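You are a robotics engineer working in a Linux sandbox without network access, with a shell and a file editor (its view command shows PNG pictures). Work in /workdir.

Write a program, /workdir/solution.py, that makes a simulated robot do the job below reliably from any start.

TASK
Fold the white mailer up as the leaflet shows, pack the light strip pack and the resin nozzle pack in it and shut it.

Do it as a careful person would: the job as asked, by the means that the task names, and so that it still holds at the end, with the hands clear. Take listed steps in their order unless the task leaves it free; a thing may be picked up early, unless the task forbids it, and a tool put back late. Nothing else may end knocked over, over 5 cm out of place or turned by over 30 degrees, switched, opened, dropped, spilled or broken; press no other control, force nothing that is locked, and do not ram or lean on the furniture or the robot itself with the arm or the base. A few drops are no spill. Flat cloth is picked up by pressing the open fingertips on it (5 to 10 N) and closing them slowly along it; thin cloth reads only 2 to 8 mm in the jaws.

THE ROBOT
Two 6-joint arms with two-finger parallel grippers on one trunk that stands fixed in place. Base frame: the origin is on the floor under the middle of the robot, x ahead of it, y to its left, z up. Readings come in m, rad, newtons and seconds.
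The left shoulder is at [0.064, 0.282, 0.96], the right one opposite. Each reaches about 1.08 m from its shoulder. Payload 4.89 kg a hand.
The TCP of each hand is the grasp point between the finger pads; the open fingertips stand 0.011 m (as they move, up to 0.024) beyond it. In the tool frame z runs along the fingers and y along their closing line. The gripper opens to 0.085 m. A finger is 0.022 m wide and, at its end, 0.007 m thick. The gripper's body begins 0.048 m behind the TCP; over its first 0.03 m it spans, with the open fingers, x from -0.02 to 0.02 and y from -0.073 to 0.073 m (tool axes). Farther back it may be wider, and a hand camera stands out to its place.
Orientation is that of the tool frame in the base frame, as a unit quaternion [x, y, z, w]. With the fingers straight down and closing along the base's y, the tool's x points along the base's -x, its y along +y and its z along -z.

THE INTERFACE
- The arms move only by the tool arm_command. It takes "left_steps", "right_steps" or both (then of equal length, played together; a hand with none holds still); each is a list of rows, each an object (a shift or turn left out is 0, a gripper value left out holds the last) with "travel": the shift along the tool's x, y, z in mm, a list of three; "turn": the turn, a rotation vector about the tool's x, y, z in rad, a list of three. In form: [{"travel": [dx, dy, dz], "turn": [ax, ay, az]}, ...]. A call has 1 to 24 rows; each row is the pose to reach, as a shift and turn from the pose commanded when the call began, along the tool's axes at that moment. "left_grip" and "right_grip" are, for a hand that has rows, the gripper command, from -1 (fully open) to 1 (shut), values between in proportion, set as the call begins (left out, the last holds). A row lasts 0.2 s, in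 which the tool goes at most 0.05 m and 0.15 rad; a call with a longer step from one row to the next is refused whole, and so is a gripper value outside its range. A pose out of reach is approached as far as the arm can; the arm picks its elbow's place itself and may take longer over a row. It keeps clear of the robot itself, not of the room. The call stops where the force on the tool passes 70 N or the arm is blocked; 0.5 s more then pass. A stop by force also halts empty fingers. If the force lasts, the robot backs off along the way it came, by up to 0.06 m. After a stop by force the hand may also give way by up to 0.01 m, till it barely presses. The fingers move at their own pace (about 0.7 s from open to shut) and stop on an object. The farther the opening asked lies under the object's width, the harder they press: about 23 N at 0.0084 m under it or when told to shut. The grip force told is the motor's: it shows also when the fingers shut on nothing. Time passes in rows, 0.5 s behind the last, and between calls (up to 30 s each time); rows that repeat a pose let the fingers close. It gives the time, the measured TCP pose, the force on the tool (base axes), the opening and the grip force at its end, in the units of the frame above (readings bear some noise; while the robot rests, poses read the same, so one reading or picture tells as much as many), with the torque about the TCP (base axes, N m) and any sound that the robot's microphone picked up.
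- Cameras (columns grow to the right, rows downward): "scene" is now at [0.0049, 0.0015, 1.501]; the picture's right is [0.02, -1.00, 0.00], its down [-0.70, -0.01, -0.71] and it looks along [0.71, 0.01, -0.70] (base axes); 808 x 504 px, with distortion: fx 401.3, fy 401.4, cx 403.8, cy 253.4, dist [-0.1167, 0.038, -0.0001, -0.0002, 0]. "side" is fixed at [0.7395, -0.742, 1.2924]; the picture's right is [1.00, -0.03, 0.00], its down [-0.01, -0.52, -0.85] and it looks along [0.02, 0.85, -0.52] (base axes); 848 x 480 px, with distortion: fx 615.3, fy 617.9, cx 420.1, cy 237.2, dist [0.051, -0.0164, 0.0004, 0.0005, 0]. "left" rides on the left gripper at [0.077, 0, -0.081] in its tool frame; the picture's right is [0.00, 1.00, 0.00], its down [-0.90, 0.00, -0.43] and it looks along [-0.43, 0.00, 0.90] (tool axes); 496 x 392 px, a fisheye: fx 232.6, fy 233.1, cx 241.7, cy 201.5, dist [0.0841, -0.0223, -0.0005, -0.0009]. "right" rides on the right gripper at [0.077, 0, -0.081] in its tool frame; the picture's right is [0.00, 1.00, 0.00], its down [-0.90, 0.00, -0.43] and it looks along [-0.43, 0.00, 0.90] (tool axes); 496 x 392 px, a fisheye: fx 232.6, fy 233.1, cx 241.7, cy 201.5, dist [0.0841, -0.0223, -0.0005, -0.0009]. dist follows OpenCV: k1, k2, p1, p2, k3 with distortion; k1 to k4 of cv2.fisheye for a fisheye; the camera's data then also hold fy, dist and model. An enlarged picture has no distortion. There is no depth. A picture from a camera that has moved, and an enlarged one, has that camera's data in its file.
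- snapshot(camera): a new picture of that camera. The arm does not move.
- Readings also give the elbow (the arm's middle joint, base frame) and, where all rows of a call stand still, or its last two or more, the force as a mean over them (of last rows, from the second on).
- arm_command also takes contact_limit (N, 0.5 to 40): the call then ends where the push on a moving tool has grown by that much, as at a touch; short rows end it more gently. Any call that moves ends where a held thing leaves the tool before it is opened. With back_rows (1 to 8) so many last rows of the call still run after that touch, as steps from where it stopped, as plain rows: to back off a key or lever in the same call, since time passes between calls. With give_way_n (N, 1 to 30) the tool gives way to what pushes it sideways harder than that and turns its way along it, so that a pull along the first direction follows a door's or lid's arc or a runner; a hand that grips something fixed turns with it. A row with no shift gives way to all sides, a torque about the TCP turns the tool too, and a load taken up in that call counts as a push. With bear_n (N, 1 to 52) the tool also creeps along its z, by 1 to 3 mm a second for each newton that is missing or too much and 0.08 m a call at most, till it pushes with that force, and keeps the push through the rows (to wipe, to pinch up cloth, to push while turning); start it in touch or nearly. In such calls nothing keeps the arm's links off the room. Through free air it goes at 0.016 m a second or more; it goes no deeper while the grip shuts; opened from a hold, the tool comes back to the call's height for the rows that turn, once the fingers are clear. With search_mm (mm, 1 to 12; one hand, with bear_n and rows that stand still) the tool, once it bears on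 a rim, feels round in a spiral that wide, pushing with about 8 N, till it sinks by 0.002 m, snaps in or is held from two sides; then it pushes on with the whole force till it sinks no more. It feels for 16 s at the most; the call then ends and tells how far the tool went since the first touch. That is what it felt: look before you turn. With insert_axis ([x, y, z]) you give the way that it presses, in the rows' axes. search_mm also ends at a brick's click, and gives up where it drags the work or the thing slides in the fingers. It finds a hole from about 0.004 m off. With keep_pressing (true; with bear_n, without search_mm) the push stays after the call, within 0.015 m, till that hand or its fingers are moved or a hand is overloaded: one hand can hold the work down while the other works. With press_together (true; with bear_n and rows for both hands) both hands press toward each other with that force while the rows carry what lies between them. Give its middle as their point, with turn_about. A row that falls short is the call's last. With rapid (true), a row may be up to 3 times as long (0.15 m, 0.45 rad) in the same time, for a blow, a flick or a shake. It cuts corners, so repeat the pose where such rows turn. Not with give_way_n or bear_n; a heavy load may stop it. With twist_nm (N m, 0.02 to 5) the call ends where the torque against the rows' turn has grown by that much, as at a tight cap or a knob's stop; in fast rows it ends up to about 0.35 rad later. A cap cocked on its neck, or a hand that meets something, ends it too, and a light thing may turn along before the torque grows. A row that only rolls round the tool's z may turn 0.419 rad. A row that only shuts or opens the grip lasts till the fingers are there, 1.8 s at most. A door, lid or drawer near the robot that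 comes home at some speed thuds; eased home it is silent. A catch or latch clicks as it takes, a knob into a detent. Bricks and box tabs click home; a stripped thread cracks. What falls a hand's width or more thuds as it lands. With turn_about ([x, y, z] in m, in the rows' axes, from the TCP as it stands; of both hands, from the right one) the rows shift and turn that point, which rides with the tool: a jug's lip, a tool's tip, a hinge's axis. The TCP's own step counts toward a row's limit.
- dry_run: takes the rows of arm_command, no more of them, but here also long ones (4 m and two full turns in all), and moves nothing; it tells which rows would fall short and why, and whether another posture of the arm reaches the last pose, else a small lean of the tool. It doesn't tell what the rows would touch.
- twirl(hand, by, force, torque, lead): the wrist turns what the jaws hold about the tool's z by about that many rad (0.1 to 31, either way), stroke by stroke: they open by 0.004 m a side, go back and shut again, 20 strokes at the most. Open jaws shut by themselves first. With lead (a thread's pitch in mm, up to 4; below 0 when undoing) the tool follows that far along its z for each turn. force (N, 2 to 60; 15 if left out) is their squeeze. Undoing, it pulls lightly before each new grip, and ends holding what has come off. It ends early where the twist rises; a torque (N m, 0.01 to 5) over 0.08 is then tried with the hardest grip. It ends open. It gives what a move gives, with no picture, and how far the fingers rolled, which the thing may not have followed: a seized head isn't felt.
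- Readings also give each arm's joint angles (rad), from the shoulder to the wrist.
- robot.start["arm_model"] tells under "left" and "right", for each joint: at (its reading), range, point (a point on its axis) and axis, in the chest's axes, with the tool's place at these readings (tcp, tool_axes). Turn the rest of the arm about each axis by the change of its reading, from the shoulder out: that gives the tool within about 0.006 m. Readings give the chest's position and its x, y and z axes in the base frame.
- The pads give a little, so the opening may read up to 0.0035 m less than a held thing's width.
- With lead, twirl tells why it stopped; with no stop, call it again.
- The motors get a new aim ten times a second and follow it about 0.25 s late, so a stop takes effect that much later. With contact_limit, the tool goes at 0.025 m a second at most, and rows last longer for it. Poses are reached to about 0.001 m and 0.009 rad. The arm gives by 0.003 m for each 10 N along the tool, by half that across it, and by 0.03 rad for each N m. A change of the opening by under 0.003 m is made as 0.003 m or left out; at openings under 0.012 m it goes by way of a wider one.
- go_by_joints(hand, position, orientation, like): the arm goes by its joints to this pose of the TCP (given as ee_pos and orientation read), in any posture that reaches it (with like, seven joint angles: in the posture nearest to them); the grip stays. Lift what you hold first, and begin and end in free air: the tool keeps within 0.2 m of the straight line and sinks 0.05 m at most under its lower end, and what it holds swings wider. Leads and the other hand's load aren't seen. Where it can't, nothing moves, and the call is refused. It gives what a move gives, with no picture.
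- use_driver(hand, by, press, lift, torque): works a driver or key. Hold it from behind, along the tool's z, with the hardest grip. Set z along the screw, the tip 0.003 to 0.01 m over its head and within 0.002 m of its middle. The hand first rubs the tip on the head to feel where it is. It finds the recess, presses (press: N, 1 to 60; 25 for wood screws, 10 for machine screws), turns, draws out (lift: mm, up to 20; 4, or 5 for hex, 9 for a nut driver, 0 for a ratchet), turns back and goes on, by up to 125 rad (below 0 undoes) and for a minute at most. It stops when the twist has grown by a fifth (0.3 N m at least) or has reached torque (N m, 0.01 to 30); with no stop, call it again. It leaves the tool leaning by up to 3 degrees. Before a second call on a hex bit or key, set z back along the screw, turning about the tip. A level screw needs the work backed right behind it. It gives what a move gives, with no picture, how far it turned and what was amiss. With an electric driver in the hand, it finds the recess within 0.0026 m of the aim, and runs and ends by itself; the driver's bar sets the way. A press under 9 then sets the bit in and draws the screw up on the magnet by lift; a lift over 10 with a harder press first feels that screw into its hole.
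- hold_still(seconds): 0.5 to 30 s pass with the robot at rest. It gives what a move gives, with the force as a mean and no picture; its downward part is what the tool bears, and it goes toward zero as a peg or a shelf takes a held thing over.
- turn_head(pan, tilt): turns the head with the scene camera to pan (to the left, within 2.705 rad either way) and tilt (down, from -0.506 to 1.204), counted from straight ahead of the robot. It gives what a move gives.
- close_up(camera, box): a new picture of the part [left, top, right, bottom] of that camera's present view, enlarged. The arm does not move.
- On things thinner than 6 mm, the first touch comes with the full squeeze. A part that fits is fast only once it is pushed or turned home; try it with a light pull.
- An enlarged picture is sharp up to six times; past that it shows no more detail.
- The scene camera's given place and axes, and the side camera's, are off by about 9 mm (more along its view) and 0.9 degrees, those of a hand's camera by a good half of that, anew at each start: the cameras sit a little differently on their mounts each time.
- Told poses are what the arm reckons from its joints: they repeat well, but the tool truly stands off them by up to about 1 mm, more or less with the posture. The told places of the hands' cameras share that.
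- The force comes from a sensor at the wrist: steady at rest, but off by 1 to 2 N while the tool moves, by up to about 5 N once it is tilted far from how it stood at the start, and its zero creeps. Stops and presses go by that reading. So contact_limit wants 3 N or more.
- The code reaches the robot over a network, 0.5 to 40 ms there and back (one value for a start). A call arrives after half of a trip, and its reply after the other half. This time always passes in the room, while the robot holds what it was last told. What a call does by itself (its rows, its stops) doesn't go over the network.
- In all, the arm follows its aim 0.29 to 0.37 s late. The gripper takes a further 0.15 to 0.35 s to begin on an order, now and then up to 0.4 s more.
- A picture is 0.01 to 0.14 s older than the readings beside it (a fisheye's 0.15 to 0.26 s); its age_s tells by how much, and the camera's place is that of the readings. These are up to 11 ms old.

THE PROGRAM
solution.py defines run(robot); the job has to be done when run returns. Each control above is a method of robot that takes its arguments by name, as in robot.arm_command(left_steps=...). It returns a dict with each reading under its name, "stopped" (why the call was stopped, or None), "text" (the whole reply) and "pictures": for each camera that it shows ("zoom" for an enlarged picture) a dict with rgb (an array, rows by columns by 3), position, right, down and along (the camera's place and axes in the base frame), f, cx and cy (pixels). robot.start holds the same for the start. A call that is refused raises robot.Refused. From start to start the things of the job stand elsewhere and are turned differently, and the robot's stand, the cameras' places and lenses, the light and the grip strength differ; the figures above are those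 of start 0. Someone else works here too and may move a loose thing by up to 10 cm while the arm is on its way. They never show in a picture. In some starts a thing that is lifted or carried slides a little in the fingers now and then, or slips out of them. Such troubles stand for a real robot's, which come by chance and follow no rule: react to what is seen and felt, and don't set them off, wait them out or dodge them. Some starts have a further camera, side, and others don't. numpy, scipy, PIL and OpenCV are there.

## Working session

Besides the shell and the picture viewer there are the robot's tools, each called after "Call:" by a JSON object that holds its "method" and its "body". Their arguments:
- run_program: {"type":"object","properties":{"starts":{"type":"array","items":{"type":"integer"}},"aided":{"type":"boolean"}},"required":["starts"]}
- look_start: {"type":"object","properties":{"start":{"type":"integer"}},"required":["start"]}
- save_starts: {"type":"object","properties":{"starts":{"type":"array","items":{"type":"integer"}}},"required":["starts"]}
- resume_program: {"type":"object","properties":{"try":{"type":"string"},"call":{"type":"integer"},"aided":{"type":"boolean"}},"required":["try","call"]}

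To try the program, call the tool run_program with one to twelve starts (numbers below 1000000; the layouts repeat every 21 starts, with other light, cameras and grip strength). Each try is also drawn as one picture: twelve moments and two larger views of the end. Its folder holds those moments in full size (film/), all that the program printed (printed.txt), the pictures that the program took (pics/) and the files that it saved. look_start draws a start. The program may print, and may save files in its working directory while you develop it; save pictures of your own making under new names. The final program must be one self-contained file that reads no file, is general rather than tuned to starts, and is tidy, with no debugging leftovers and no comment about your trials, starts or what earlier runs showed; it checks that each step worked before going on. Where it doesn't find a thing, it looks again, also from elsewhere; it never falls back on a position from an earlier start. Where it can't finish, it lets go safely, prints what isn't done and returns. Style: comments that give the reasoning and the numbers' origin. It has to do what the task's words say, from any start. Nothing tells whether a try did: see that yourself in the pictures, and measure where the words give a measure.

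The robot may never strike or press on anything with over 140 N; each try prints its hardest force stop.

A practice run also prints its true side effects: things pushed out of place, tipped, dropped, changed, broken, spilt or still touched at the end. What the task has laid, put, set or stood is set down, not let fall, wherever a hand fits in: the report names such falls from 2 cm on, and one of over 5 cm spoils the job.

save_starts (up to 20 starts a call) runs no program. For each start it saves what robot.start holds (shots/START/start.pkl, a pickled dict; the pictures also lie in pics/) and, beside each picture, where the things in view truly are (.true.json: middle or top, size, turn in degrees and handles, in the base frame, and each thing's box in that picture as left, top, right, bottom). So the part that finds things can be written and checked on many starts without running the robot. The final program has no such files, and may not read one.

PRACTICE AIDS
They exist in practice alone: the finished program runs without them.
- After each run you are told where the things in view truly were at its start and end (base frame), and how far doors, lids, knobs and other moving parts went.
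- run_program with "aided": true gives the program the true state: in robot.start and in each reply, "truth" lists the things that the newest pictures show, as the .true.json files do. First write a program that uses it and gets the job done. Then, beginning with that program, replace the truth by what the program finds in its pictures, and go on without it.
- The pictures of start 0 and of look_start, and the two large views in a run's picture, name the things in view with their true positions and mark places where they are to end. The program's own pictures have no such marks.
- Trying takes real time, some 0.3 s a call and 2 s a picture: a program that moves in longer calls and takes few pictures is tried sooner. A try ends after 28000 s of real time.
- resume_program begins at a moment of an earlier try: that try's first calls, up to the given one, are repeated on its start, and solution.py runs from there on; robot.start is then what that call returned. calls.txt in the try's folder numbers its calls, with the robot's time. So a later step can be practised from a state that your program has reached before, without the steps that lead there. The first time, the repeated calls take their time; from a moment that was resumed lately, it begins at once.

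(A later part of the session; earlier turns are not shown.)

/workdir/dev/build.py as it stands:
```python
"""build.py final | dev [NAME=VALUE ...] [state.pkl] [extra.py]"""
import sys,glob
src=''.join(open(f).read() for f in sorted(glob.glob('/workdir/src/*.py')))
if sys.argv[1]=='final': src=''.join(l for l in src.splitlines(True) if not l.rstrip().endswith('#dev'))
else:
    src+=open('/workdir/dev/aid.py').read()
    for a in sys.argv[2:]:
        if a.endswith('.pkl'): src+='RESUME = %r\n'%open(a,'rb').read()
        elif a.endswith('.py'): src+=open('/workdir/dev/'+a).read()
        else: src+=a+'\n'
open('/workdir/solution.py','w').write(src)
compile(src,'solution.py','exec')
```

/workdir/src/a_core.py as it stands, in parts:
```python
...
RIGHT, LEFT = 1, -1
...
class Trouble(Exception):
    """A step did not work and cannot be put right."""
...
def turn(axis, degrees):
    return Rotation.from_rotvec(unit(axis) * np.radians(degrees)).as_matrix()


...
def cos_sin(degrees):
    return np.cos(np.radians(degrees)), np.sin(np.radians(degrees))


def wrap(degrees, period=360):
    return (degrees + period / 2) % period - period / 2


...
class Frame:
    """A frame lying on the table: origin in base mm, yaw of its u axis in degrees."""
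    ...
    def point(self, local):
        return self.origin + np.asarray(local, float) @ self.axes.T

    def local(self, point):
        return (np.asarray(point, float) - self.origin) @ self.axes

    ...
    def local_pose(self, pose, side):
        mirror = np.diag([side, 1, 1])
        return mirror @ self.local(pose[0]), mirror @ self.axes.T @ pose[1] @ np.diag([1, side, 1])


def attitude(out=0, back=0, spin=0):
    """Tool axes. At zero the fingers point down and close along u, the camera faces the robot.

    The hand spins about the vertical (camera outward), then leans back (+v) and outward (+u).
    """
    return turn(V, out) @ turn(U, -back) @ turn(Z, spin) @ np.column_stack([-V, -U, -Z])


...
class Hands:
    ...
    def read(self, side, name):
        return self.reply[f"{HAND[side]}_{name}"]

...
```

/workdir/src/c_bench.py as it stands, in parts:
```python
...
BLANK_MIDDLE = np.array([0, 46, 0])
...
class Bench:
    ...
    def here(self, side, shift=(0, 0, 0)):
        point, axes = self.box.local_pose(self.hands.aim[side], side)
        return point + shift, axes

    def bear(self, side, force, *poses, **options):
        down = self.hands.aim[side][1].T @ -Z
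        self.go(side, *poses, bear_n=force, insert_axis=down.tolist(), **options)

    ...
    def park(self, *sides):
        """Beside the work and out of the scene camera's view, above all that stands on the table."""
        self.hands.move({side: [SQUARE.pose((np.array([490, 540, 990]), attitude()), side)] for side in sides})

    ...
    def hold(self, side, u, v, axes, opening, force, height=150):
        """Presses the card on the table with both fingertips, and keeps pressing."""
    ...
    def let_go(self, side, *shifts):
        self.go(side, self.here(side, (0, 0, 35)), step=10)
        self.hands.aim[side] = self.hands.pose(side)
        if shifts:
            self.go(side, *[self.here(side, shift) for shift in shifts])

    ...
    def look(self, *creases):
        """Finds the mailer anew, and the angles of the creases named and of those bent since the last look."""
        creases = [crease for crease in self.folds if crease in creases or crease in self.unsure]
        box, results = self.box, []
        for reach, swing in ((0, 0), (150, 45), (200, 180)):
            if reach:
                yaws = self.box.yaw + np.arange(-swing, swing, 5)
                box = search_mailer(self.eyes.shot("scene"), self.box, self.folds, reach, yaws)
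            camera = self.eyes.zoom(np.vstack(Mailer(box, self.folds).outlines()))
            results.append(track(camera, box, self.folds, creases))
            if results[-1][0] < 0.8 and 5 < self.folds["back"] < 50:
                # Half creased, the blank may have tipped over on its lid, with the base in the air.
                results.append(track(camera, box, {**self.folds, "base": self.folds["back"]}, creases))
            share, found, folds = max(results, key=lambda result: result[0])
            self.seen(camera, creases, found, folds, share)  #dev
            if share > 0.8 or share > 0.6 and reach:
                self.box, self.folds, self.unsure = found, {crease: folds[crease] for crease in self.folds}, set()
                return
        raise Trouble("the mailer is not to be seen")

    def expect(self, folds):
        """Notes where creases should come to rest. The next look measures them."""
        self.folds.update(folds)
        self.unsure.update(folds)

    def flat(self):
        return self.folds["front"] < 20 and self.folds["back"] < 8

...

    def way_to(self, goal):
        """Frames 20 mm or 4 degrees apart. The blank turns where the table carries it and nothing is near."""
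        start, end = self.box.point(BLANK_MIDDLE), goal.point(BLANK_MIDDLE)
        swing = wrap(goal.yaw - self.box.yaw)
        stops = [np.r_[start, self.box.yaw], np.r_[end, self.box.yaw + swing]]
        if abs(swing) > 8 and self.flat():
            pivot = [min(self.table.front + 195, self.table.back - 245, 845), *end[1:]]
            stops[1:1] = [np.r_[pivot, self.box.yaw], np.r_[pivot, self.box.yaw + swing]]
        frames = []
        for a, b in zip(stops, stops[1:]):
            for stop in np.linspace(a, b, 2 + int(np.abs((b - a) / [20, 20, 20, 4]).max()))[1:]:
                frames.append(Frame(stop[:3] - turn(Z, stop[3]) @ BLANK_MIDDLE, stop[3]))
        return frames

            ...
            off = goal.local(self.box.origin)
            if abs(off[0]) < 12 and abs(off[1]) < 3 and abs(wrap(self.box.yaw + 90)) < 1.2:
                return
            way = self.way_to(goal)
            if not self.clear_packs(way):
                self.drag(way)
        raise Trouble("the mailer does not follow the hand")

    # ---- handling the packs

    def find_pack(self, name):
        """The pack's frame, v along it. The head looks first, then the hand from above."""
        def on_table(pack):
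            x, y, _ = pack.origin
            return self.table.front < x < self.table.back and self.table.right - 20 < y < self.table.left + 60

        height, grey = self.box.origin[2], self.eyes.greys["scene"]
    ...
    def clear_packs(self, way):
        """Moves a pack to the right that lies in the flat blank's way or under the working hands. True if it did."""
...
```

```bash
cd /workdir
python3 - <<'EOF'
import re
p='/workdir/src/c_bench.py'; s=open(p).read()
a=s.index('    def way_to(self, goal):'); b=s.index('    # ---- handling the packs')
s=s[:a]+'''    def grip_point(self):
        return BLANK_MIDDLE if self.flat() else -3 * V

    def ways_to(self, goal):
        """Two ways, as rows of x, y, z (of the grip point) and yaw: one that turns, then one that slides.

        On the spot, the table holds the wide card against turning better than two fingertips turn it.
        Once the card slides, little of that friction is left: so it is turned while it goes in circles.
        """
        def line(a, b):
            return np.linspace(a, b, 2 + int(np.linalg.norm((b - a)[:2]) / 20))

        swing = wrap(goal.yaw - self.box.yaw)
        start = np.r_[self.box.point(self.grip_point()), self.box.yaw]
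        end = np.r_[goal.point(self.grip_point()), self.box.yaw + swing]
        pivot = start.copy()
        if abs(swing) > 10 and self.flat():
            # Here the table carries the blank all round, and the leaflet's foot is out of its way.
            pivot[:2] = min(self.table.front + 185, self.table.back - 280, 830), end[1]
        circles = int(np.ceil((abs(swing) - 0.7) / 12))
        turning = list(line(start, pivot))
        for t in np.linspace(0, 1, 12 * circles + 1)[1:]:
            c, s = cos_sin(135 + 360 * circles * t)
            turning.append(pivot + [14 + 20 * c, -14 + 20 * s, 0, swing * t])
        return np.array(turning), line(np.r_[pivot[:3], turning[-1][3]], np.r_[end[:3], turning[-1][3]])

    def frame_at(self, row):
        return Frame(row[:3] - turn(Z, row[3]) @ self.grip_point(), row[3])

    def drag(self, way):
        """Slides the mailer under two fingertips: rubber grips the card better than the card grips the table."""
        # The wrist has room for 80 degrees of the card's turn, half on each side of straight ahead.
        way = way[np.abs(way[:, 3] - way[0, 3]) <= 84]
        # The pads creep: the card follows by nine tenths of the way and two thirds of the turn.
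        hand_way = way[0] + (way - way[0]) * [1.11, 1.11, 1, 1.5]
        side = LEFT if way[0, 1] > 60 else RIGHT
        if self.flat():
            spin = wrap(-90 - (hand_way[0, 3] + hand_way[-1, 3]) / 2)
            opening, axes = 85, attitude(spin=side * spin)
        else:
            opening, axes = 50, attitude(back=-15)
        self.hold(side, 0, self.grip_point()[1], axes, opening, 14, height=110)
        pose = self.here(side)
        self.bear(side, 14, *[self.box.local_pose(self.frame_at(row).pose(pose, side), side) for row in hand_way],
                  step=13, still=3)
        self.box = self.frame_at(way[-1])
        self.let_go(side, (0, 0, 70))
        self.park(side)

    def bring_to(self, x):
        """Squares the mailer to the table, with its base's middle at this x."""
        # The side flap reaches 213 mm to the left, and has to stay off the mat.
        goal = Frame([x, min(0, self.table.left - 245), self.box.origin[2]], -90)
        for _ in range(12):
            self.look()
            off, swing = goal.local(self.box.origin), abs(wrap(self.box.yaw - goal.yaw))
            if abs(off[0]) < 12 and abs(off[1]) < 3 and swing < 1.2:
                return
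            turning, sliding = self.ways_to(goal)
            way = np.vstack([turning, sliding])
            if not self.clear_packs(list(map(self.frame_at, way))):
                # How far a wide turn came out has to be seen before the mailer goes near the edge.
                self.drag(turning if swing > 10 else way)
        raise Trouble("the mailer does not follow the hand")

'''+s[b:]
old=s[s.index('            share, found, folds = max(results'):s.index('    def expect(')]
new='''            share, found, folds = max(results, key=lambda result: result[0])
            self.seen(camera, creases, found, folds, share)  #dev
            if share > 0.8:
                break
        # The blank fits two thirds of its edges even when taken end for end: a weak fit counts only as the best of all.
        if share < 0.6:
            raise Trouble("the mailer is not to be seen")
        self.box, self.folds, self.unsure = found, {crease: folds[crease] for crease in self.folds}, set()

'''
s=s.replace(old,new)
open(p,'w').write(s)
EOF
python3 dev/build.py dev
```

```text
(no output)
```

Call:
{"method": "run_program", "body": {"starts": [7,11], "aided": true}}

```text
start 7: the program ran to its end; ended at 599 s after 315 calls; force stops 0; side effects: mailer left front ear is still touched; mailer left back ear is still touched; picture: runs/043_start7/film.png
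truly, at the start (base frame, m): white mailer middle [0.8, -0.012, 0.731], turned 42.0 degrees; light strip pack middle [0.811, -0.276, 0.738], turned 71.0 degrees; white mailer inside top [0.798, -0.009, 0.733], turned 42.0 degrees; resin nozzle pack middle [0.986, -0.298, 0.738], turned 64.0 degrees; white mailer tuck flap middle [0.637, 0.169, 0.731], turned to -0.0 degrees (shut 90.0, open 0.0); white mailer left lid wing middle [0.616, 0.045, 0.731], turned to 0.0 degrees (shut 90.0, open 0.0); white mailer lid middle [0.689, 0.111, 0.731], turned to -0.0 degrees (shut 90.0, open 0.0); white mailer left back ear middle [0.665, -0.024, 0.731], turned to 0.0 degrees (shut 90.0, open 0.0); white mailer left inner wall middle [0.664, -0.135, 0.731], turned to 0.0 degrees (shut 90.0, open 0.0); white mailer back wall middle [0.744, 0.05, 0.731], turned to -0.0 degrees (shut 90.0, open 0.0); white mailer right lid wing middle [0.762, 0.177, 0.731], turned to 0.0 degrees (shut 90.0, open 0.0); white mailer left wall top middle [0.688, -0.113, 0.731], turned to 0.0 degrees (shut 90.0, open 0.0); white mailer left front ear middle [0.775, -0.146, 0.731], turned to -0.0 degrees (shut 90.0, open 0.0); white mailer left outer wall middle [0.713, -0.091, 0.731], turned to -0.0 degrees (shut 90.0, open 0.0); white mailer right back ear middle [0.826, 0.122, 0.731], turned to 0.0 degrees (shut 90.0, open 0.0); white paint jar cap middle [0.48, -0.71, 0.707], turned -105.0 degrees
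truly, at the end (base frame, m): white mailer middle [0.616, 0.0, 0.732], turned -90.0 degrees; light strip pack middle [0.809, -0.321, 0.738], turned -1.0 degrees; white mailer inside top [0.62, 0.0, 0.733], turned -90.0 degrees; resin nozzle pack middle [0.986, -0.298, 0.738], turned 64.0 degrees; white mailer left front ear middle [0.587, 0.085, 0.759], turned to 89.6 degrees (shut 90.0, open 0.0); white mailer left back ear middle [0.646, 0.085, 0.76], turned to 89.5 degrees (shut 90.0, open 0.0); white mailer left outer wall middle [0.616, 0.118, 0.732], turned to 0.5 degrees (shut 90.0, open 0.0); white mailer left wall top middle [0.616, 0.151, 0.732], turned to -0.1 degrees (shut 90.0, open 0.0); white mailer front wall middle [0.563, 0.0, 0.761], turned to 92.5 degrees (shut 90.0, open 0.0); white mailer left inner wall middle [0.616, 0.183, 0.732], turned to 0.2 degrees (shut 90.0, open 0.0); white mailer back wall middle [0.67, 0.0, 0.761], turned to 90.3 degrees (shut 90.0, open 0.0); white mailer left lid wing middle [0.677, 0.099, 0.843], turned to 0.2 degrees (shut 90.0, open 0.0); white mailer right inner wall middle [0.616, -0.155, 0.798], turned to 1.1 degrees (shut 90.0, open 0.0); white mailer lid middle [0.677, 0.0, 0.842], turned to -8.3 degrees (shut 90.0, open 0.0); white mailer right wall top middle [0.616, -0.133, 0.775], turned to 1.0 degrees (shut 90.0, open 0.0); white mailer right lid wing middle [0.677, -0.098, 0.843], turned to 0.1 degrees (shut 90.0, open 0.0)
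truly, parts that move: white mailer tuck flap turns from 90 (shut) to 0 (open) degrees: -0 at the start, -0 to -0 on the way, 0 at the end; white mailer left lid wing turns from 90 (shut) to 0 (open) degrees: 0 at the start, 0 to 0.2 on the way, 0.2 at the end; white mailer lid turns from 90 (shut) to 0 (open) degrees: -0 at the start, -23.6 to 7.4 on the way, -8.3 at the end; white mailer left back ear turns from 90 (shut) to 0 (open) degrees: 0 at the start, -16.5 to 142 on the way, 89.5 at the end; white mailer left inner wall turns from 90 (shut) to 0 (open) degrees: 0 at the start, 0 to 0.2 on the way, 0.2 at the end; white mailer back wall turns from 90 (shut) to 0 (open) degrees: -0 at the start, -0 to 143.6 on the way, 90.3 at the end; white mailer right lid wing turns from 90 (shut) to 0 (open) degrees: 0 at the start, 0 to 0.1 on the way, 0.1 at the end; white mailer left wall top turns from 90 (shut) to 0 (open) degrees: 0 at the start, -0.2 to 0 on the way, -0.1 at the end
While trying to fold and lock the right wall: a hand was stopped (stopped in row 7 (right hand): the arm was blocked; the commanded pose is now the measured one).
While trying to fold and lock the right wall: a hand was stopped (stopped in row 13 (right hand): the arm was blocked; the commanded pose is now the measured one).

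start 11: the program ran to its end; ended at 616 s after 344 calls; force stops 0; side effects: mailer left front ear is still touched; mailer left back ear is still touched; picture: runs/043_start11/film.png
truly, at the start (base frame, m): white mailer middle [0.86, 0.031, 0.731], turned 114.0 degrees; light strip pack middle [0.78, -0.272, 0.738], turned 107.0 degrees; white mailer inside top [0.856, 0.03, 0.733], turned 114.0 degrees; resin nozzle pack middle [0.993, -0.312, 0.738], turned 27.0 degrees; white mailer right inner wall middle [0.784, 0.198, 0.731], turned to 0.0 degrees (shut 90.0, open 0.0); white mailer right wall top middle [0.797, 0.169, 0.731], turned to 0.0 degrees (shut 90.0, open 0.0); white mailer right back ear middle [0.74, 0.096, 0.731], turned to 0.0 degrees (shut 90.0, open 0.0); white mailer right outer wall middle [0.811, 0.139, 0.731], turned to -0.0 degrees (shut 90.0, open 0.0); white mailer right lid wing middle [0.668, 0.052, 0.731], turned to 0.0 degrees (shut 90.0, open 0.0); white mailer right front ear middle [0.89, 0.164, 0.731], turned to -0.0 degrees (shut 90.0, open 0.0); white mailer back wall middle [0.784, -0.003, 0.731], turned to -0.0 degrees (shut 90.0, open 0.0); white mailer lid middle [0.709, -0.037, 0.731], turned to -0.0 degrees (shut 90.0, open 0.0); white mailer left lid wing middle [0.749, -0.127, 0.731], turned to 0.0 degrees (shut 90.0, open 0.0); white mailer tuck flap middle [0.638, -0.07, 0.731], turned to -0.0 degrees (shut 90.0, open 0.0); white mailer front wall middle [0.935, 0.066, 0.731], turned to 0.0 degrees (shut 90.0, open 0.0); white mailer left back ear middle [0.83, -0.102, 0.731], turned to 0.0 degrees (shut 90.0, open 0.0)
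truly, at the end (base frame, m): white mailer middle [0.714, 0.001, 0.732], turned -90.0 degrees; light strip pack middle [0.781, -0.32, 0.738], turned -180.0 degrees; white mailer inside top [0.718, 0.001, 0.733], turned -90.0 degrees; resin nozzle pack middle [0.993, -0.312, 0.738], turned 27.0 degrees; white mailer left front ear middle [0.685, 0.086, 0.759], turned to 90.2 degrees (shut 90.0, open 0.0); white mailer left back ear middle [0.744, 0.086, 0.76], turned to 90.1 degrees (shut 90.0, open 0.0); white mailer left outer wall middle [0.714, 0.119, 0.732], turned to 0.1 degrees (shut 90.0, open 0.0); white mailer left wall top middle [0.714, 0.152, 0.732], turned to -0.2 degrees (shut 90.0, open 0.0); white mailer front wall middle [0.661, 0.001, 0.761], turned to 92.5 degrees (shut 90.0, open 0.0); white mailer left inner wall middle [0.713, 0.184, 0.732], turned to 0.2 degrees (shut 90.0, open 0.0); white mailer back wall middle [0.768, 0.001, 0.761], turned to 89.2 degrees (shut 90.0, open 0.0); white mailer left lid wing middle [0.777, 0.099, 0.843], turned to 0.1 degrees (shut 90.0, open 0.0); white mailer right inner wall middle [0.714, -0.155, 0.798], turned to 1.1 degrees (shut 90.0, open 0.0); white mailer lid middle [0.777, 0.001, 0.842], turned to -8.7 degrees (shut 90.0, open 0.0); white mailer right wall top middle [0.714, -0.132, 0.775], turned to 1.0 degrees (shut 90.0, open 0.0); white mailer right lid wing middle [0.778, -0.098, 0.843], turned to 0.1 degrees (shut 90.0, open 0.0)
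truly, parts that move: white mailer right inner wall turns from 90 (shut) to 0 (open) degrees: 0 at the start, 0 to 5.6 on the way, 1.1 at the end; white mailer right wall top turns from 90 (shut) to 0 (open) degrees: 0 at the start, -0.1 to 6.6 on the way, 1 at the end; white mailer right back ear turns from 90 (shut) to 0 (open) degrees: 0 at the start, -13.9 to 144.8 on the way, 84.6 at the end; white mailer right outer wall turns from 90 (shut) to 0 (open) degrees: -0 at the start, -0 to 90.4 on the way, 44.1 at the end; white mailer right lid wing turns from 90 (shut) to 0 (open) degrees: 0 at the start, 0 to 0.1 on the way, 0.1 at the end; white mailer right front ear turns from 90 (shut) to 0 (open) degrees: -0 at the start, -16.8 to 148 on the way, 88 at the end; white mailer back wall turns from 90 (shut) to 0 (open) degrees: -0 at the start, -0 to 142.8 on the way, 89.2 at the end; white mailer lid turns from 90 (shut) to 0 (open) degrees: -0 at the start, -24.6 to 7.2 on the way, -8.7 at the end
While trying to fold and lock the right wall: a hand was stopped (stopped in row 7 (right hand): the arm was blocked (forearm on something outside); the commanded pose is now the measured one).
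While trying to fold and lock the right wall: a hand was stopped (stopped in row 12 (right hand): the arm was blocked; the commanded pose is now the measured one).
```

```bash
cd /workdir; cat runs/043_start7/full.log | cut -c1-220; grep -n -B3 -A6 blocked runs/043_start7/calls.log | cut -c1-250
```

```text
== lay the blank at the table's edge #0 t=0 real 0 
  look #15 0.99 moved [0 0] -0.1 | box [-1 -1  1] -0 t0  | 
  calibrated [799.5 -10.7 732.3  43. ] [0.22, 0.58, -0.77, -5.14, -1.26, -3.86, -0.13, -0.67, -0.39, 11.83, -4.57, 3.16] ['0.95', '0.90', '0.98', '0.99']  box [-1 -1 -1] -1 t0 
  look #17 0.99 moved [0 0] -0.0 | box [ 0 -1 -1] -1 t0  | 
  light strip pack #24 true [-172. -202.    6.] -62 t0 ['1.8 [-168.1 -199.8] -61']
  grip 47.9 7.6: #28 t=33 [-166 -198    9] F [0 0 1] w48 box [ 0 -1 -1] -1 t0 
  look #35 0.99 moved [0 0] -0.0 | box [ 0 -1 -1] -1 t0  | 
  look #41 0.90 moved [0 0] -0.0 | box [-1 -1 -1] -1 t0  | 
  felt 730.0 w86
  look #55 0.99 moved [  0 -12] 0.7 | box [ 0 -1  0] -1 t0  | 
  look #61 0.94 moved [0 0] 0.0 | box [ 0 -2  0] -1 t0  | 
  felt 730.1 w86
  look #73 0.99 moved [-4  3] -0.9 | box [ 0  2 -1] -1 t0  | 
  look #79 0.91 moved [0 0] 0.0 | box [ 0  1 -1] -1 t0  | 
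  felt 730.2 w86
  look #89 0.99 moved [ 5 -7] -0.2 | box [-1  0 -1] -1 t0  | 
  look #95 0.99 moved [0 0] 0.0 | box [-1  0 -1] -1 t0  | 
  felt 730.1 w86
  look #103 0.99 moved [2 0] -0.1 | box [-1  0 -1] -1 t0  | 
  look #115 0.99 moved [0 0] 0.0 | box [-1  0 -1] -1 t0  | 
  calibrated [612.6  -0.3 730.8 -90.1] [0.21, 0.78, -0.79, -5.95, -1.9, -2.1, 0.09, -1.07, -0.31, 16.9, 1.45, 7.49] ['0.98', '0.91', '0.99', '0.99']  box [1 0 0] -1 t0 
== fold the front and back walls #115 t=186 real 282 {'left': 286, 'front': 591, 'right': -393, 'back': 1038}
  look #116 0.99 moved [0 0] -0.0 | box [1 1 0] -1 t0  | 
  look #118 0.99 moved [0 0] 0.0 | box [1 1 0] -1 t0  | 
  felt 731.4 w28
  look #122 0.99 moved [0 1] -0.1 | box [0 1 1] -1 t0  | 
  base up: #127 t=211 [ 34   5 139] F [ 0 -5  1] w0 box [ 2 39 52] 0 t71 back=71 front=12 Lout=2
  felt 729.8 w62
  look #137 0.91 moved [1 0] 0.6 | box [1 0 0] -1 t0 back=31 front=1 | back:31/31
  over 150.0 146.1: #144 t=248 [ 30 -27  29] F [ 3 -8  6] w0 box [0 1 0] -1 t0 front=141 Lfe=-12 Lout=0 Rfe=-12
  look #148 0.91 moved [0 1] -0.2 | box [0 0 0] -1 t0 front=84 Rfe=-1 Lfe=-1 | front:84/84
  look #150 0.91 moved [0 0] 0.0 | box [0 0 0] -1 t0  | 
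  felt 730.7 w43
  look #157 0.97 moved [0 0] 0.0 | box [0 0 1] -1 t0  | 
  over 148.8 146.0: #164 t=300 [45  8 43] F [1 6 9] w0 box [0 0 0] -1 t0 Rbe=-11 back=142 lid=7 Lbe=-11
  look #168 0.95 moved [ 0 -1] -0.2 | box [0 1 1] -1 t0 Lbe=-5 Rbe=-5 back=85 lid=1 | back:85/85
== fold the right ears #171 t=323 real 482 
  look #173 0.95 moved [0 0] -0.1 | box [0 1 1] -1 t0  | 
  felt 730.4 w52
  look #177 0.95 moved [0 0] -0.0 | box [0 1 1] -1 t0  | 
  look #186 0.93 moved [0 0] 0.0 | box [0 1 1] -1 t0 Rbe=86 | Rbe:95/86
  look #195 0.92 moved [0 1] 0.1 | box [0 0 1] -1 t0 Rfe=85 | Rfe:88/85 Rbe:95/86
== fold the left ears #198 t=384 real 575 
  look #201 0.92 moved [0 0] -0.0 | box [0 0 1] -1 t0  | Rbe:95/86
  felt 730.5 w52
  look #205 0.92 moved [0 0] 0.0 | box [0 0 1] -1 t0  | Rbe:95/86
  look #214 0.94 moved [0 0] 0.0 | box [0 0 1] -1 t0 Lbe=83 | Rbe:95/86 Lbe:83/83
  look #223 0.92 moved [0 1] -0.1 | box [0 0 1] -1 t0 Lfe=88 | Rbe:95/86 Lfe:87/88
== fold and lock the right wall #226 t=451 real 682 
  look #227 0.93 moved [0 0] -0.0 | box [0 1 1] -1 t0  | Rbe:95/86
  look #230 0.88 moved [0 0] 0.0 | box [0 0 1] -1 t0 front=80 back=80 | Rbe:95/86
  felt 731.6 w25
  look #234 0.85 moved [0 0] -0.0 | box [0 0 0] -1 t0  | Rbe:95/86
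  side up: #241 t=479 [ 94 -16  87] F [ 0 -1  2] w0 box [0 5 0] 2 t0 Rin=3 Rtop=4 Rfe=90 Rout=90 Rbe=90
  look #244 0.85 moved [0 5] 3.1 | box [0 0 0] -1 t0 Rtop=1 Rfe=85 | Rout:47/nan
  ears down: #252 t=499 [85  7  9] F [ 1 -7 24] w3 box [-1  1  1] 0 t0 Lfe=91 Lbe=91 front=92 back=93 Rfe=88
  lid back: #256 t=508 [ 45  77 138] F [-1 -2  2] w0 box [-1  3  0] 1 t0 lid=-24 Rbe=88
  look #258 0.80 moved [0 2] 1.2 | box [0 0 1] -1 t0 lid=-9 | front:92/92 back:92/92 lid:-10/-9 Lfe:90/91 Lbe:90/91
  look #260 0.80 moved [0 2] 0.9 | box [1 0 1] -1 t0  | front:92/92 back:93/92 lid:-10/-9 Lfe:90/91 Lbe:90/91
  look #262 0.80 moved [0 2] 0.9 | box [1 0 1] -1 t0  | front:92/92 back:93/92 lid:-10/-9 Lfe:90/90 Lbe:90/91
TROUBLE a hand was stopped (stopped in row 7 (right hand): the arm was blocked; the commanded pose is now the measured one) ['side_wall:1142', 'roll_side:1210', 'travel:652', 'go:632', 'move:195']
  trouble: #264 t=519 [230  14 154] F [0 0 2] w40 box [0 1 1] -1 t0 
== fold and lock the right wall #269 t=530 real 860 
  look #270 0.83 moved [0 0] -0.1 | box [0 0 0] -1 t0  | 
  look #272 0.69 moved [0 0] -0.0 | box [0 0 0] -1 t0 front=84 back=84 Rfe=85 Lfe=88 Rbe=86 Lbe=83 Rout=46 | Rbe:97/86 Lbe:90/83
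  look #274 0.69 moved [0 0] -0.0 | box [0 0 0] -1 t0  | Rbe:97/86 Lbe:90/83
  look #276 0.70 moved [0 0] -0.0 | box [0 0 0] -1 t0  | Rbe:97/86 Lbe:90/83
  felt 732.5 w51
  look #284 0.89 moved [0 5] 0.3 | box [0 0 0] -1 t0 Rin=1 | 
  look #286 0.71 moved [0 0] -0.0 | box [1 0 0] -1 t0 back=77 Rout=44 | Rbe:97/85 Lbe:90/83
  look #288 0.71 moved [0 0] -0.0 | box [1 0 0] -1 t0  | Rbe:97/85 Lbe:90/83
  look #290 0.71 moved [0 0] 0.0 | box [1 0 0] -1 t0  | Rbe:97/85 Lbe:90/83
  felt 732.4 w51
  look #298 0.90 moved [0 1] 0.0 | box [0 0 0] -1 t0  | 
  look #300 0.88 moved [0 0] 0.0 | box [0 0 0] -1 t0  | Rbe:97/85 Lbe:90/83
  felt 731.7 w25
  look #304 0.85 moved [0 0] 0.0 | box [0 1 0] -1 t0  | Rbe:96/85 Lbe:90/83
  ears down: #312 t=594 [85  7 11] F [ 1 -6 24] w3 box [0 2 0] -0 t0 Lfe=90 Lbe=89 front=93 back=89 Rfe=88
  look #313 0.81 moved [0 1] 0.6 | box [0 1 0] -1 t0  | front:92/93 back:89/89 Rbe:96/85 Lfe:90/90 Lbe:90/89
TROUBLE a hand was stopped (stopped in row 13 (right hand): the arm was blocked; the commanded pose is now the measured one) ['side_wall:1142', 'roll_side:1210', 'travel:652', 'go:632', 'move:195']
  trouble: #315 t=599 [232  14 142] F [0 0 2] w40 box [0 1 1] -1 t0 
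END #315 real 963
178-#254 t=503.4 [1] n=7 {1: 0} {} e=[[-0.5, 1.3, 1.1]] F=[[-0.0, 1.0, 1.0], [0.0, -0.0, 31.0]] | 
179-#255 t=508.3 [1] n=21 {} {} e=[[-1.4, 0.7, 2.2]] F=[[-2.0, 1.0, 2.0], [-3.0, 0.0, 32.0]] | 
180-#257 t=510.2 [1] n=6 {} {} e=[[-0.7, 0.9, 0.7]] F=[[0.0, 2.0, 1.0], [-1.0, 1.0, 34.0]] | 
181:#263 t=519.2 [1] n=10 {1: 40} {} e=[[0.0, 0.0, 0.0]] F=[[-0.0, -0.0, 2.0], [-3.0, 0.0, 2.0]] | the right forearm leant on something, up to 45 N hardest press of base, trunk or arm so far: 33 N stops so far: 1 stopped in row 7 (right hand): the ar
182-#265 t=521.3 [1] n=5 {1: 56.0} {} e=[[0.1, -0.2, 0.0]] F=[[-1.0, 0.0, 3.0], [-1.0, 1.0, 3.0]] | the right forearm leant on something, up to 16 N hardest press of base, trunk or arm so far: 33 N stops so far: 1
183:#266 t=522.2 [1] n=5 {} {} e=[[0.0, 0.0, 0.0]] F=[[-1.0, 0.0, 2.0], [-1.0, -0.0, 1.0]] | the right forearm leant on something, up to 43 N hardest press of base, trunk or arm so far: 33 N stops so far: 2 stopped in row 2 (right hand): the arm was 
184-#267 t=524.3 [-1] n=5 {-1: 18.8} {} e=[[-0.7, -0.1, 0.2]] F=[[-1.0, 0.0, 2.0], [-1.0, -0.0, 0.0]] | the right forearm leant on something, up to 9 N hardest press of base, trunk or arm so far: 33 N stops so far: 2
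185-#268 t=526.9 [-1] n=10 {} {} e=[[-0.0, 0.1, -0.4]] F=[[-1.0, 0.0, 3.0], [-1.0, 0.0, -1.0]] | the right forearm leant on something, up to 9 N hardest press of base, trunk or arm so far: 33 N stops so far: 2
186-#269 t=529.9 [1, -1] n=11 {} {} e=[[0.8, -0.6, -0.1], [-0.2, 0.2, 0.2]] F=[[0.0, 0.0, -0.0], [-0.0, -1.0, 1.0]] | the right forearm leant on something, up to 6 N hardest press of base, trunk or arm so far: 33 N stops so far: 2
187-#271 t=534.5 [1] n=15 {1: 50} {} e=[[-0.7, -1.3, 0.5]] F=[[0.0, 1.0, 0.0], [-1.0, -1.0, 0.0]] | hardest press of base, trunk or arm so far: 33 N stops so far: 2
188-#277 t=537.0 [1] n=4 {} {} e=[[-1.7, -0.7, 1.2]] F=[[-0.0, 1.0, 1.0], [-1.0, -1.0, 0.0]] | hardest press of base, trunk or arm so far: 33 N stops so far: 2
189-#278 t=538.8 [1] n=7 {} {'contact_limit': 6} e=[[-1.2, -0.5, 0.0]] F=[[0.0, 1.0, 1.0], [-1.0, -1.0, 0.0]] | hardest press of base, trunk or arm so far: 33 N stops so far: 2 stopped in row 6 (right hand): the force on the tool changed by as much a
--
211-#309 t=589.0 [-1] n=7 {-1: 0} {} e=[[0.3, 0.1, 0.3]] F=[[0.0, -0.0, -0.0], [-1.0, -0.0, -1.0]] | hardest press of base, trunk or arm so far: 33 N stops so far: 2
212-#310 t=590.8 [-1] n=10 {} {'contact_limit': 15} e=[[0.4, -0.8, 0.0]] F=[[0.0, -0.0, 0.0], [-0.0, -0.0, -1.0]] | hardest press of base, trunk or arm so far: 33 N stops so far: 2 stopped in row 6 (left hand): the force on the tool changed by as muc
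213-#311 t=594.1 [-1] n=13 {} {'bear_n': 32, 'keep_pressing': True} e=[[-1.6, -0.8, 0.0]] F=[[0.0, -0.0, 0.0], [-6.0, 1.0, 24.0]] | hardest press of base, trunk or arm so far: 33 N stops so far: 2
214:#314 t=598.7 [1] n=15 {1: 40} {} e=[[0.0, 0.0, 0.0]] F=[[-0.0, 0.0, 2.0], [-2.0, 1.0, 1.0]] | the right forearm leant on something, up to 59 N hardest press of base, trunk or arm so far: 33 N stops so far: 3 stopped in row 13 (right hand): the ar
```

```bash
cd /workdir; cat runs/043_start11/full.log | cut -c1-220 | grep -v felt; grep -n -B2 -A2 blocked runs/043_start11/calls.log | cut -c1-250
```

```text
== lay the blank at the table's edge #0 t=0 real 0 
  look #15 0.97 moved [1 0] 0.1 | box [-23  -7   1] -1 t0  | 
  calibrated [859.5  32.  728.2 114.4] [-0.44, -0.18, -0.09, 0.7, -7.6, -1.36, 0.47, -0.06, 0.41, 17.68, 0.15, 1.47] ['0.93', '0.92', '0.94', '0.99']  box [-1  0  3] -0 t0 
  look #17 0.99 moved [0 0] 0.0 | box [-1  0  3] -0 t0  | 
  light strip pack #24 true [-244.  198.   10.] 83 t0 ['0.8 [-245.4  197.7] 83']
  grip 47.6 4.7: #28 t=32 [-248  198    9] F [-1 -1  1] w48 box [-1  0  3] -0 t0 
  look #35 0.99 moved [0 0] -0.0 | box [-1  0  3] -0 t0  | 
  look #41 0.95 moved [0 0] 0.0 | box [-1  0  3] -0 t0  | 
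  look #54 0.99 moved [-16   9] -6.9 | box [1 0 4] -0 t0  | 
  look #60 0.83 moved [0 0] -0.0 | box [0 0 4] -0 t0  | 
  look #72 0.98 moved [-5 19] -10.9 | box [1 1 4] -0 t0  | 
  look #78 0.87 moved [0 0] -0.0 | box [1 1 4] -0 t0  | 
  look #87 0.99 moved [5 1] -1.5 | box [1 0 4] 1 t0  | 
  look #93 0.87 moved [0 0] -0.0 | box [1 0 4] 1 t0  | 
  look #103 0.99 moved [ 3 -3] -0.2 | box [0 0 4] 0 t0  | 
  look #115 0.99 moved [0 0] -0.0 | box [0 0 4] 0 t0  | 
  calibrated [708.8  -3.2 730.6 269.9] [-0.48, 0.02, -0.27, -0.51, -6.32, -3.33, 0.53, -0.02, 0.18, 17.19, -0.48, -0.34] ['0.99', '0.92', '0.98', '0.99']  box [0 0 1] 0 t0 
== fold the front and back walls #115 t=188 real 292 {'left': 288, 'front': 690, 'right': -391, 'back': 1144}
  look #116 0.99 moved [0 0] 0.0 | box [0 0 1] 0 t0  | 
  look #122 0.92 moved [0 0] -0.0 | box [0 0 1] 0 t0  | 
  look #130 0.99 moved [ 1 -1] -0.1 | box [1 1 1] 0 t0  | 
  look #132 0.99 moved [0 0] 0.0 | box [1 1 1] 0 t0  | 
  look #136 0.99 moved [0 0] -0.0 | box [1 1 1] 0 t0  | 
  base up: #141 t=231 [ 32   1 141] F [ 0 -2 -2] w0 box [ 2 38 52] 0 t71 back=71 front=7 Lout=2
  look #151 0.92 moved [1 0] 0.4 | box [0 0 0] -0 t0 back=30 front=1 | back:30/30
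  over 149.6 146.5: #158 t=268 [ 30 -26  29] F [ 4 -8  7] w0 box [0 2 0] -0 t0 front=142 Lfe=-15 Lout=0 Rfe=-15
  look #162 0.91 moved [0 2] -0.3 | box [0 0 0] 0 t0 front=85 Rfe=-6 Lfe=-6 | front:84/85
  look #164 0.90 moved [0 0] 0.0 | box [0 0 0] 0 t0  | 
  look #171 0.97 moved [0 0] 0.0 | box [0 0 1] 0 t0  | 
  over 147.4 145.5: #178 t=320 [45  9 44] F [-2  5  7] w0 box [0 0 0] 0 t0 Rbe=-10 back=142 lid=7 Lbe=-10
  look #182 0.95 moved [ 0 -1] -0.2 | box [0 1 1] 0 t0 Lbe=-1 Rbe=-1 back=84 lid=1 | back:85/84
== fold the right ears #185 t=344 real 512 
  look #187 0.95 moved [0 0] 0.0 | box [0 1 1] 0 t0  | 
  look #191 0.95 moved [0 0] 0.0 | box [0 1 1] 0 t0  | 
  look #200 0.96 moved [0 0] -0.0 | box [0 1 1] 0 t0 Rbe=85 | Rbe:85/85
  look #209 0.95 moved [0 1] 0.2 | box [0 0 1] 0 t0 Rfe=87 | Rfe:87/87
== fold the left ears #212 t=403 real 605 
  look #215 0.97 moved [0 0] -0.0 | box [0 1 1] 0 t0  | 
  look #219 0.96 moved [0 0] 0.0 | box [0 1 1] 0 t0  | 
  look #228 0.98 moved [0 0] -0.0 | box [0 0 1] 0 t0 Lbe=85 | Lbe:84/85
  look #237 0.96 moved [0 1] -0.1 | box [0 0 1] 0 t0 Lfe=86 | Lfe:85/86
== fold and lock the right wall #240 t=468 real 718 
  look #241 0.96 moved [0 0] -0.0 | box [0 0 1] 0 t0  | 
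  look #244 0.94 moved [0 0] 0.0 | box [0 0 1] 0 t0 front=81 back=79 | 
  look #248 0.94 moved [0 0] 0.0 | box [0 0 0] 0 t0  | 
  side up: #255 t=496 [ 94 -17  88] F [ 1  1 -1] w0 box [0 5 0] 2 t0 Rin=3 Rtop=5 Rfe=90 Rout=90 Rbe=90
  look #258 0.94 moved [0 4] 2.7 | box [0 1 0] -1 t0 Rin=1 Rtop=1 Rfe=87 | Rout:47/nan
  ears down: #265 t=514 [85  7  9] F [ 2 -8 24] w3 box [-1  1  1] 0 t0 Lfe=90 Lbe=90 front=90 back=93
  lid back: #269 t=523 [ 45  76 137] F [ 1 -1  1] w0 box [0 3 1] 0 t0 lid=-25 Rbe=88
  look #271 0.84 moved [0 3] 1.1 | box [0 0 1] -1 t0 lid=-10 | front:90/91 back:93/93 lid:-10/-10 Lfe:90/90 Lbe:90/90
TROUBLE a hand was stopped (stopped in row 7 (right hand): the arm was blocked (forearm on something outside); the commanded pose is now the measured one) ['side_wall:1142', 'roll_side:1210', 'travel:652', 'go:632', 'mov
  trouble: #273 t=529 [228  14 162] F [0 0 0] w40 box [0 1 1] -1 t0 
== fold and lock the right wall #278 t=542 real 863 
  look #279 0.68 moved [-1  0] -0.7 | box [0 0 0] 0 t0  | 
  look #281 0.68 moved [-1  0] -0.7 | box [0 0 0] 0 t0  | 
  look #283 0.68 moved [-1  0] -0.7 | box [0 0 0] 0 t0  | 
  look #285 0.67 moved [0 0] -0.0 | box [0 0 0] 0 t0 front=85 back=83 Lfe=86 Rbe=85 Lbe=85 Rout=46 | back:92/83 Lfe:91/86 Lbe:90/85
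  look #287 0.67 moved [0 0] -0.0 | box [0 0 0] 0 t0  | back:92/83 Lfe:91/86 Lbe:90/85
  look #289 0.67 moved [0 0] -0.0 | box [0 0 0] 0 t0  | back:92/83 Lfe:91/86 Lbe:90/85
  look #297 0.69 moved [0 5] 0.3 | box [1 0 0] -0 t0  | 
  look #299 0.69 moved [0 5] 0.3 | box [1 0 0] -0 t0  | 
  look #301 0.69 moved [0 5] 0.3 | box [1 0 0] -0 t0  | 
  look #303 0.69 moved [0 0] -0.0 | box [1 0 0] -0 t0 back=76 Rout=44 | back:94/76 Lfe:92/85 Lbe:90/84
  look #305 0.69 moved [0 0] 0.0 | box [1 0 0] -0 t0  | back:93/76 Lfe:92/85 Lbe:90/84
  look #307 0.70 moved [0 0] -0.0 | box [1 0 0] -0 t0  | back:94/76 Lfe:92/85 Lbe:90/84
  look #315 0.68 moved [0 0] -0.0 | box [0 1 0] -0 t0  | 
  look #317 0.68 moved [0 0] -0.0 | box [0 1 0] -0 t0  | 
  look #319 0.68 moved [0 0] -0.0 | box [0 1 0] -0 t0  | 
  look #321 0.75 moved [0 0] -0.0 | box [0 1 0] -0 t0  | back:94/76 Lfe:92/85
  look #323 0.75 moved [0 0] -0.0 | box [0 1 0] -0 t0  | back:94/76 Lfe:92/85
  look #325 0.75 moved [0 0] -0.0 | box [0 1 0] -0 t0  | back:94/76 Lfe:92/85
  look #329 0.75 moved [0 0] -0.0 | box [0 1 0] -0 t0  | back:94/76 Lfe:92/85
  look #331 0.75 moved [0 0] -0.0 | box [0 1 0] -0 t0  | back:94/76 Lfe:92/85
  look #333 0.75 moved [0 0] -0.0 | box [0 1 0] -0 t0  | back:94/76 Lfe:92/85
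  ears down: #341 t=611 [85  7 11] F [ 1 -7 25] w3 box [0 2 0] -0 t0 Lfe=90 Lbe=90 front=93 back=88
  look #342 0.85 moved [0 1] -0.1 | box [1 1 0] -0 t0  | front:92/93 back:88/88 Lfe:90/90 Lbe:90/90
TROUBLE a hand was stopped (stopped in row 12 (right hand): the arm was blocked; the commanded pose is now the measured one) ['side_wall:1142', 'roll_side:1210', 'travel:652', 'go:632', 'move:195']
  trouble: #344 t=616 [233  14 155] F [-1  1  0] w40 box [0 1 1] -0 t0 
END #344 real 983
186-#268 t=522.8 [1] n=21 {} {} e=[[-1.7, 1.4, 1.6]] F=[[-1.0, -1.0, 1.0], [-7.0, 0.0, 31.0]] | 
187-#270 t=524.7 [1] n=6 {} {} e=[[-1.6, 1.1, 1.8]] F=[[2.0, 0.0, -1.0], [-7.0, 1.0, 31.0]] | 
188:#272 t=529.0 [1] n=10 {1: 40} {} e=[[0.0, 0.0, 0.0]] F=[[-0.0, 0.0, -0.0], [-4.0, 2.0, 6.0]] | the right forearm leant on something, up to 64 N stops so far: 1 stopped in row 7 (right hand): the arm was blocked (forearm on something outside); the
189-#274 t=531.9 [1] n=5 {1: 56.0} {} e=[[0.1, -0.1, 0.0]] F=[[1.0, 0.0, -0.0], [-0.0, -0.0, 3.0]] | the right forearm leant on something, up to 11 N stops so far: 1
190-#275 t=533.5 [1] n=5 {} {} e=[[0.0, -0.6, -0.0]] F=[[1.0, 1.0, -0.0], [-2.0, 0.0, 3.0]] | the right forearm leant on something, up to 26 N stops so far: 1
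--
219-#339 t=607.6 [-1] n=10 {} {'contact_limit': 15} e=[[0.4, -0.9, 0.0]] F=[[0.0, -0.0, -0.0], [0.0, 0.0, 0.0]] | stops so far: 1 stopped in row 7 (left hand): the force on the tool changed by as much as was asked; the commanded pose now lies on the 
220-#340 t=610.9 [-1] n=13 {} {'bear_n': 32, 'keep_pressing': True} e=[[-1.2, -1.4, 0.0]] F=[[0.0, -0.0, -1.0], [-7.0, 1.0, 25.0]] | stops so far: 1
221:#343 t=615.5 [1] n=15 {1: 40} {} e=[[0.0, 0.0, 0.0]] F=[[1.0, 1.0, -0.0], [0.0, 1.0, 1.0]] | the right forearm leant on something, up to 69 N stops so far: 2 stopped in row 12 (right hand): the arm was blocked; the commanded pose is now the measu
```

```bash
cd /workdir; ls runs/043_start7/film runs/043_start7/pics | tail -22; grep -n "263\|314" runs/043_start7/calls.txt | cut -c1-300; cat dev/fk2.py | head -60
```

```text
325_zoom.json
325_zoom.png
326_scene.json
326_scene.png
327_zoom.json
327_zoom.png
328_scene.json
328_scene.png
329_zoom.json
329_zoom.png
337_zoom.json
337_zoom.png
339_zoom.json
339_zoom.png
343_zoom.json
343_zoom.png
352_zoom.json
352_zoom.png
353_zoom.json
353_zoom.png
355_zoom.json
355_zoom.png
146:146 263.6 s arm_command
263:263 519.2 s arm_command
314:314 598.7 s arm_command
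"""Kinematic run of the stages with a fake robot."""
import sys; sys.path.insert(0,'/workdir/dev')
import fake, numpy as np, glob, types
ns={}; exec(''.join(open(f).read() for f in sorted(glob.glob('/workdir/src/*.py'))),ns)
B=ns['Bench']; J=ns['Job']; Frame=ns['Frame']
def log(self,tag,side=1):
    r=self.hands.robot
    if r.err>0.0005 or r.gap<25 or r.lim<0.15 or r.sing<0.15 or VERB: print('  %-22s gap %4.0f err %4.1f lim %.2f sing %.2f'%(tag,r.gap,r.err*1000,r.lim,r.sing))
    r.stat()
VERB=len(sys.argv)>2
B.log=log; B.look=lambda s,*c: log(s,'look@'+sys._getframe(1).f_code.co_name); B.touched=lambda *a:None
ns['Hands'].opening=lambda s,side: max(3,s.read(side,'grip_width')*1000)
for front,y in eval(sys.argv[1]):
    print('FRONT',front,y)
    j=J(fake.Fake()); j.table=types.SimpleNamespace(front=front,left=y+245,back=front+440,right=y-435)
    j.box=Frame([front+22,y,730],-90); j.park(1,-1)
    j.overbend=lambda side,push,end,top: j.go(side,push(146),push(110),push(70))
    j.end_walls(); j.ears(1); j.ears(-1)
    for s in (1,-1):
        try: j.side_wall(s)
        except ns['Trouble'] as e: print(e)
    j.folds.update(front=90,back=90); j.drag(j.way_to(Frame([max(690,front+58),y,730],-90))); j.park(1)
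    j.nudge(); j.log('nudge'); j.wings(1); j.wings(-1); j.close(); j.park(1,-1); j.log('end')
```

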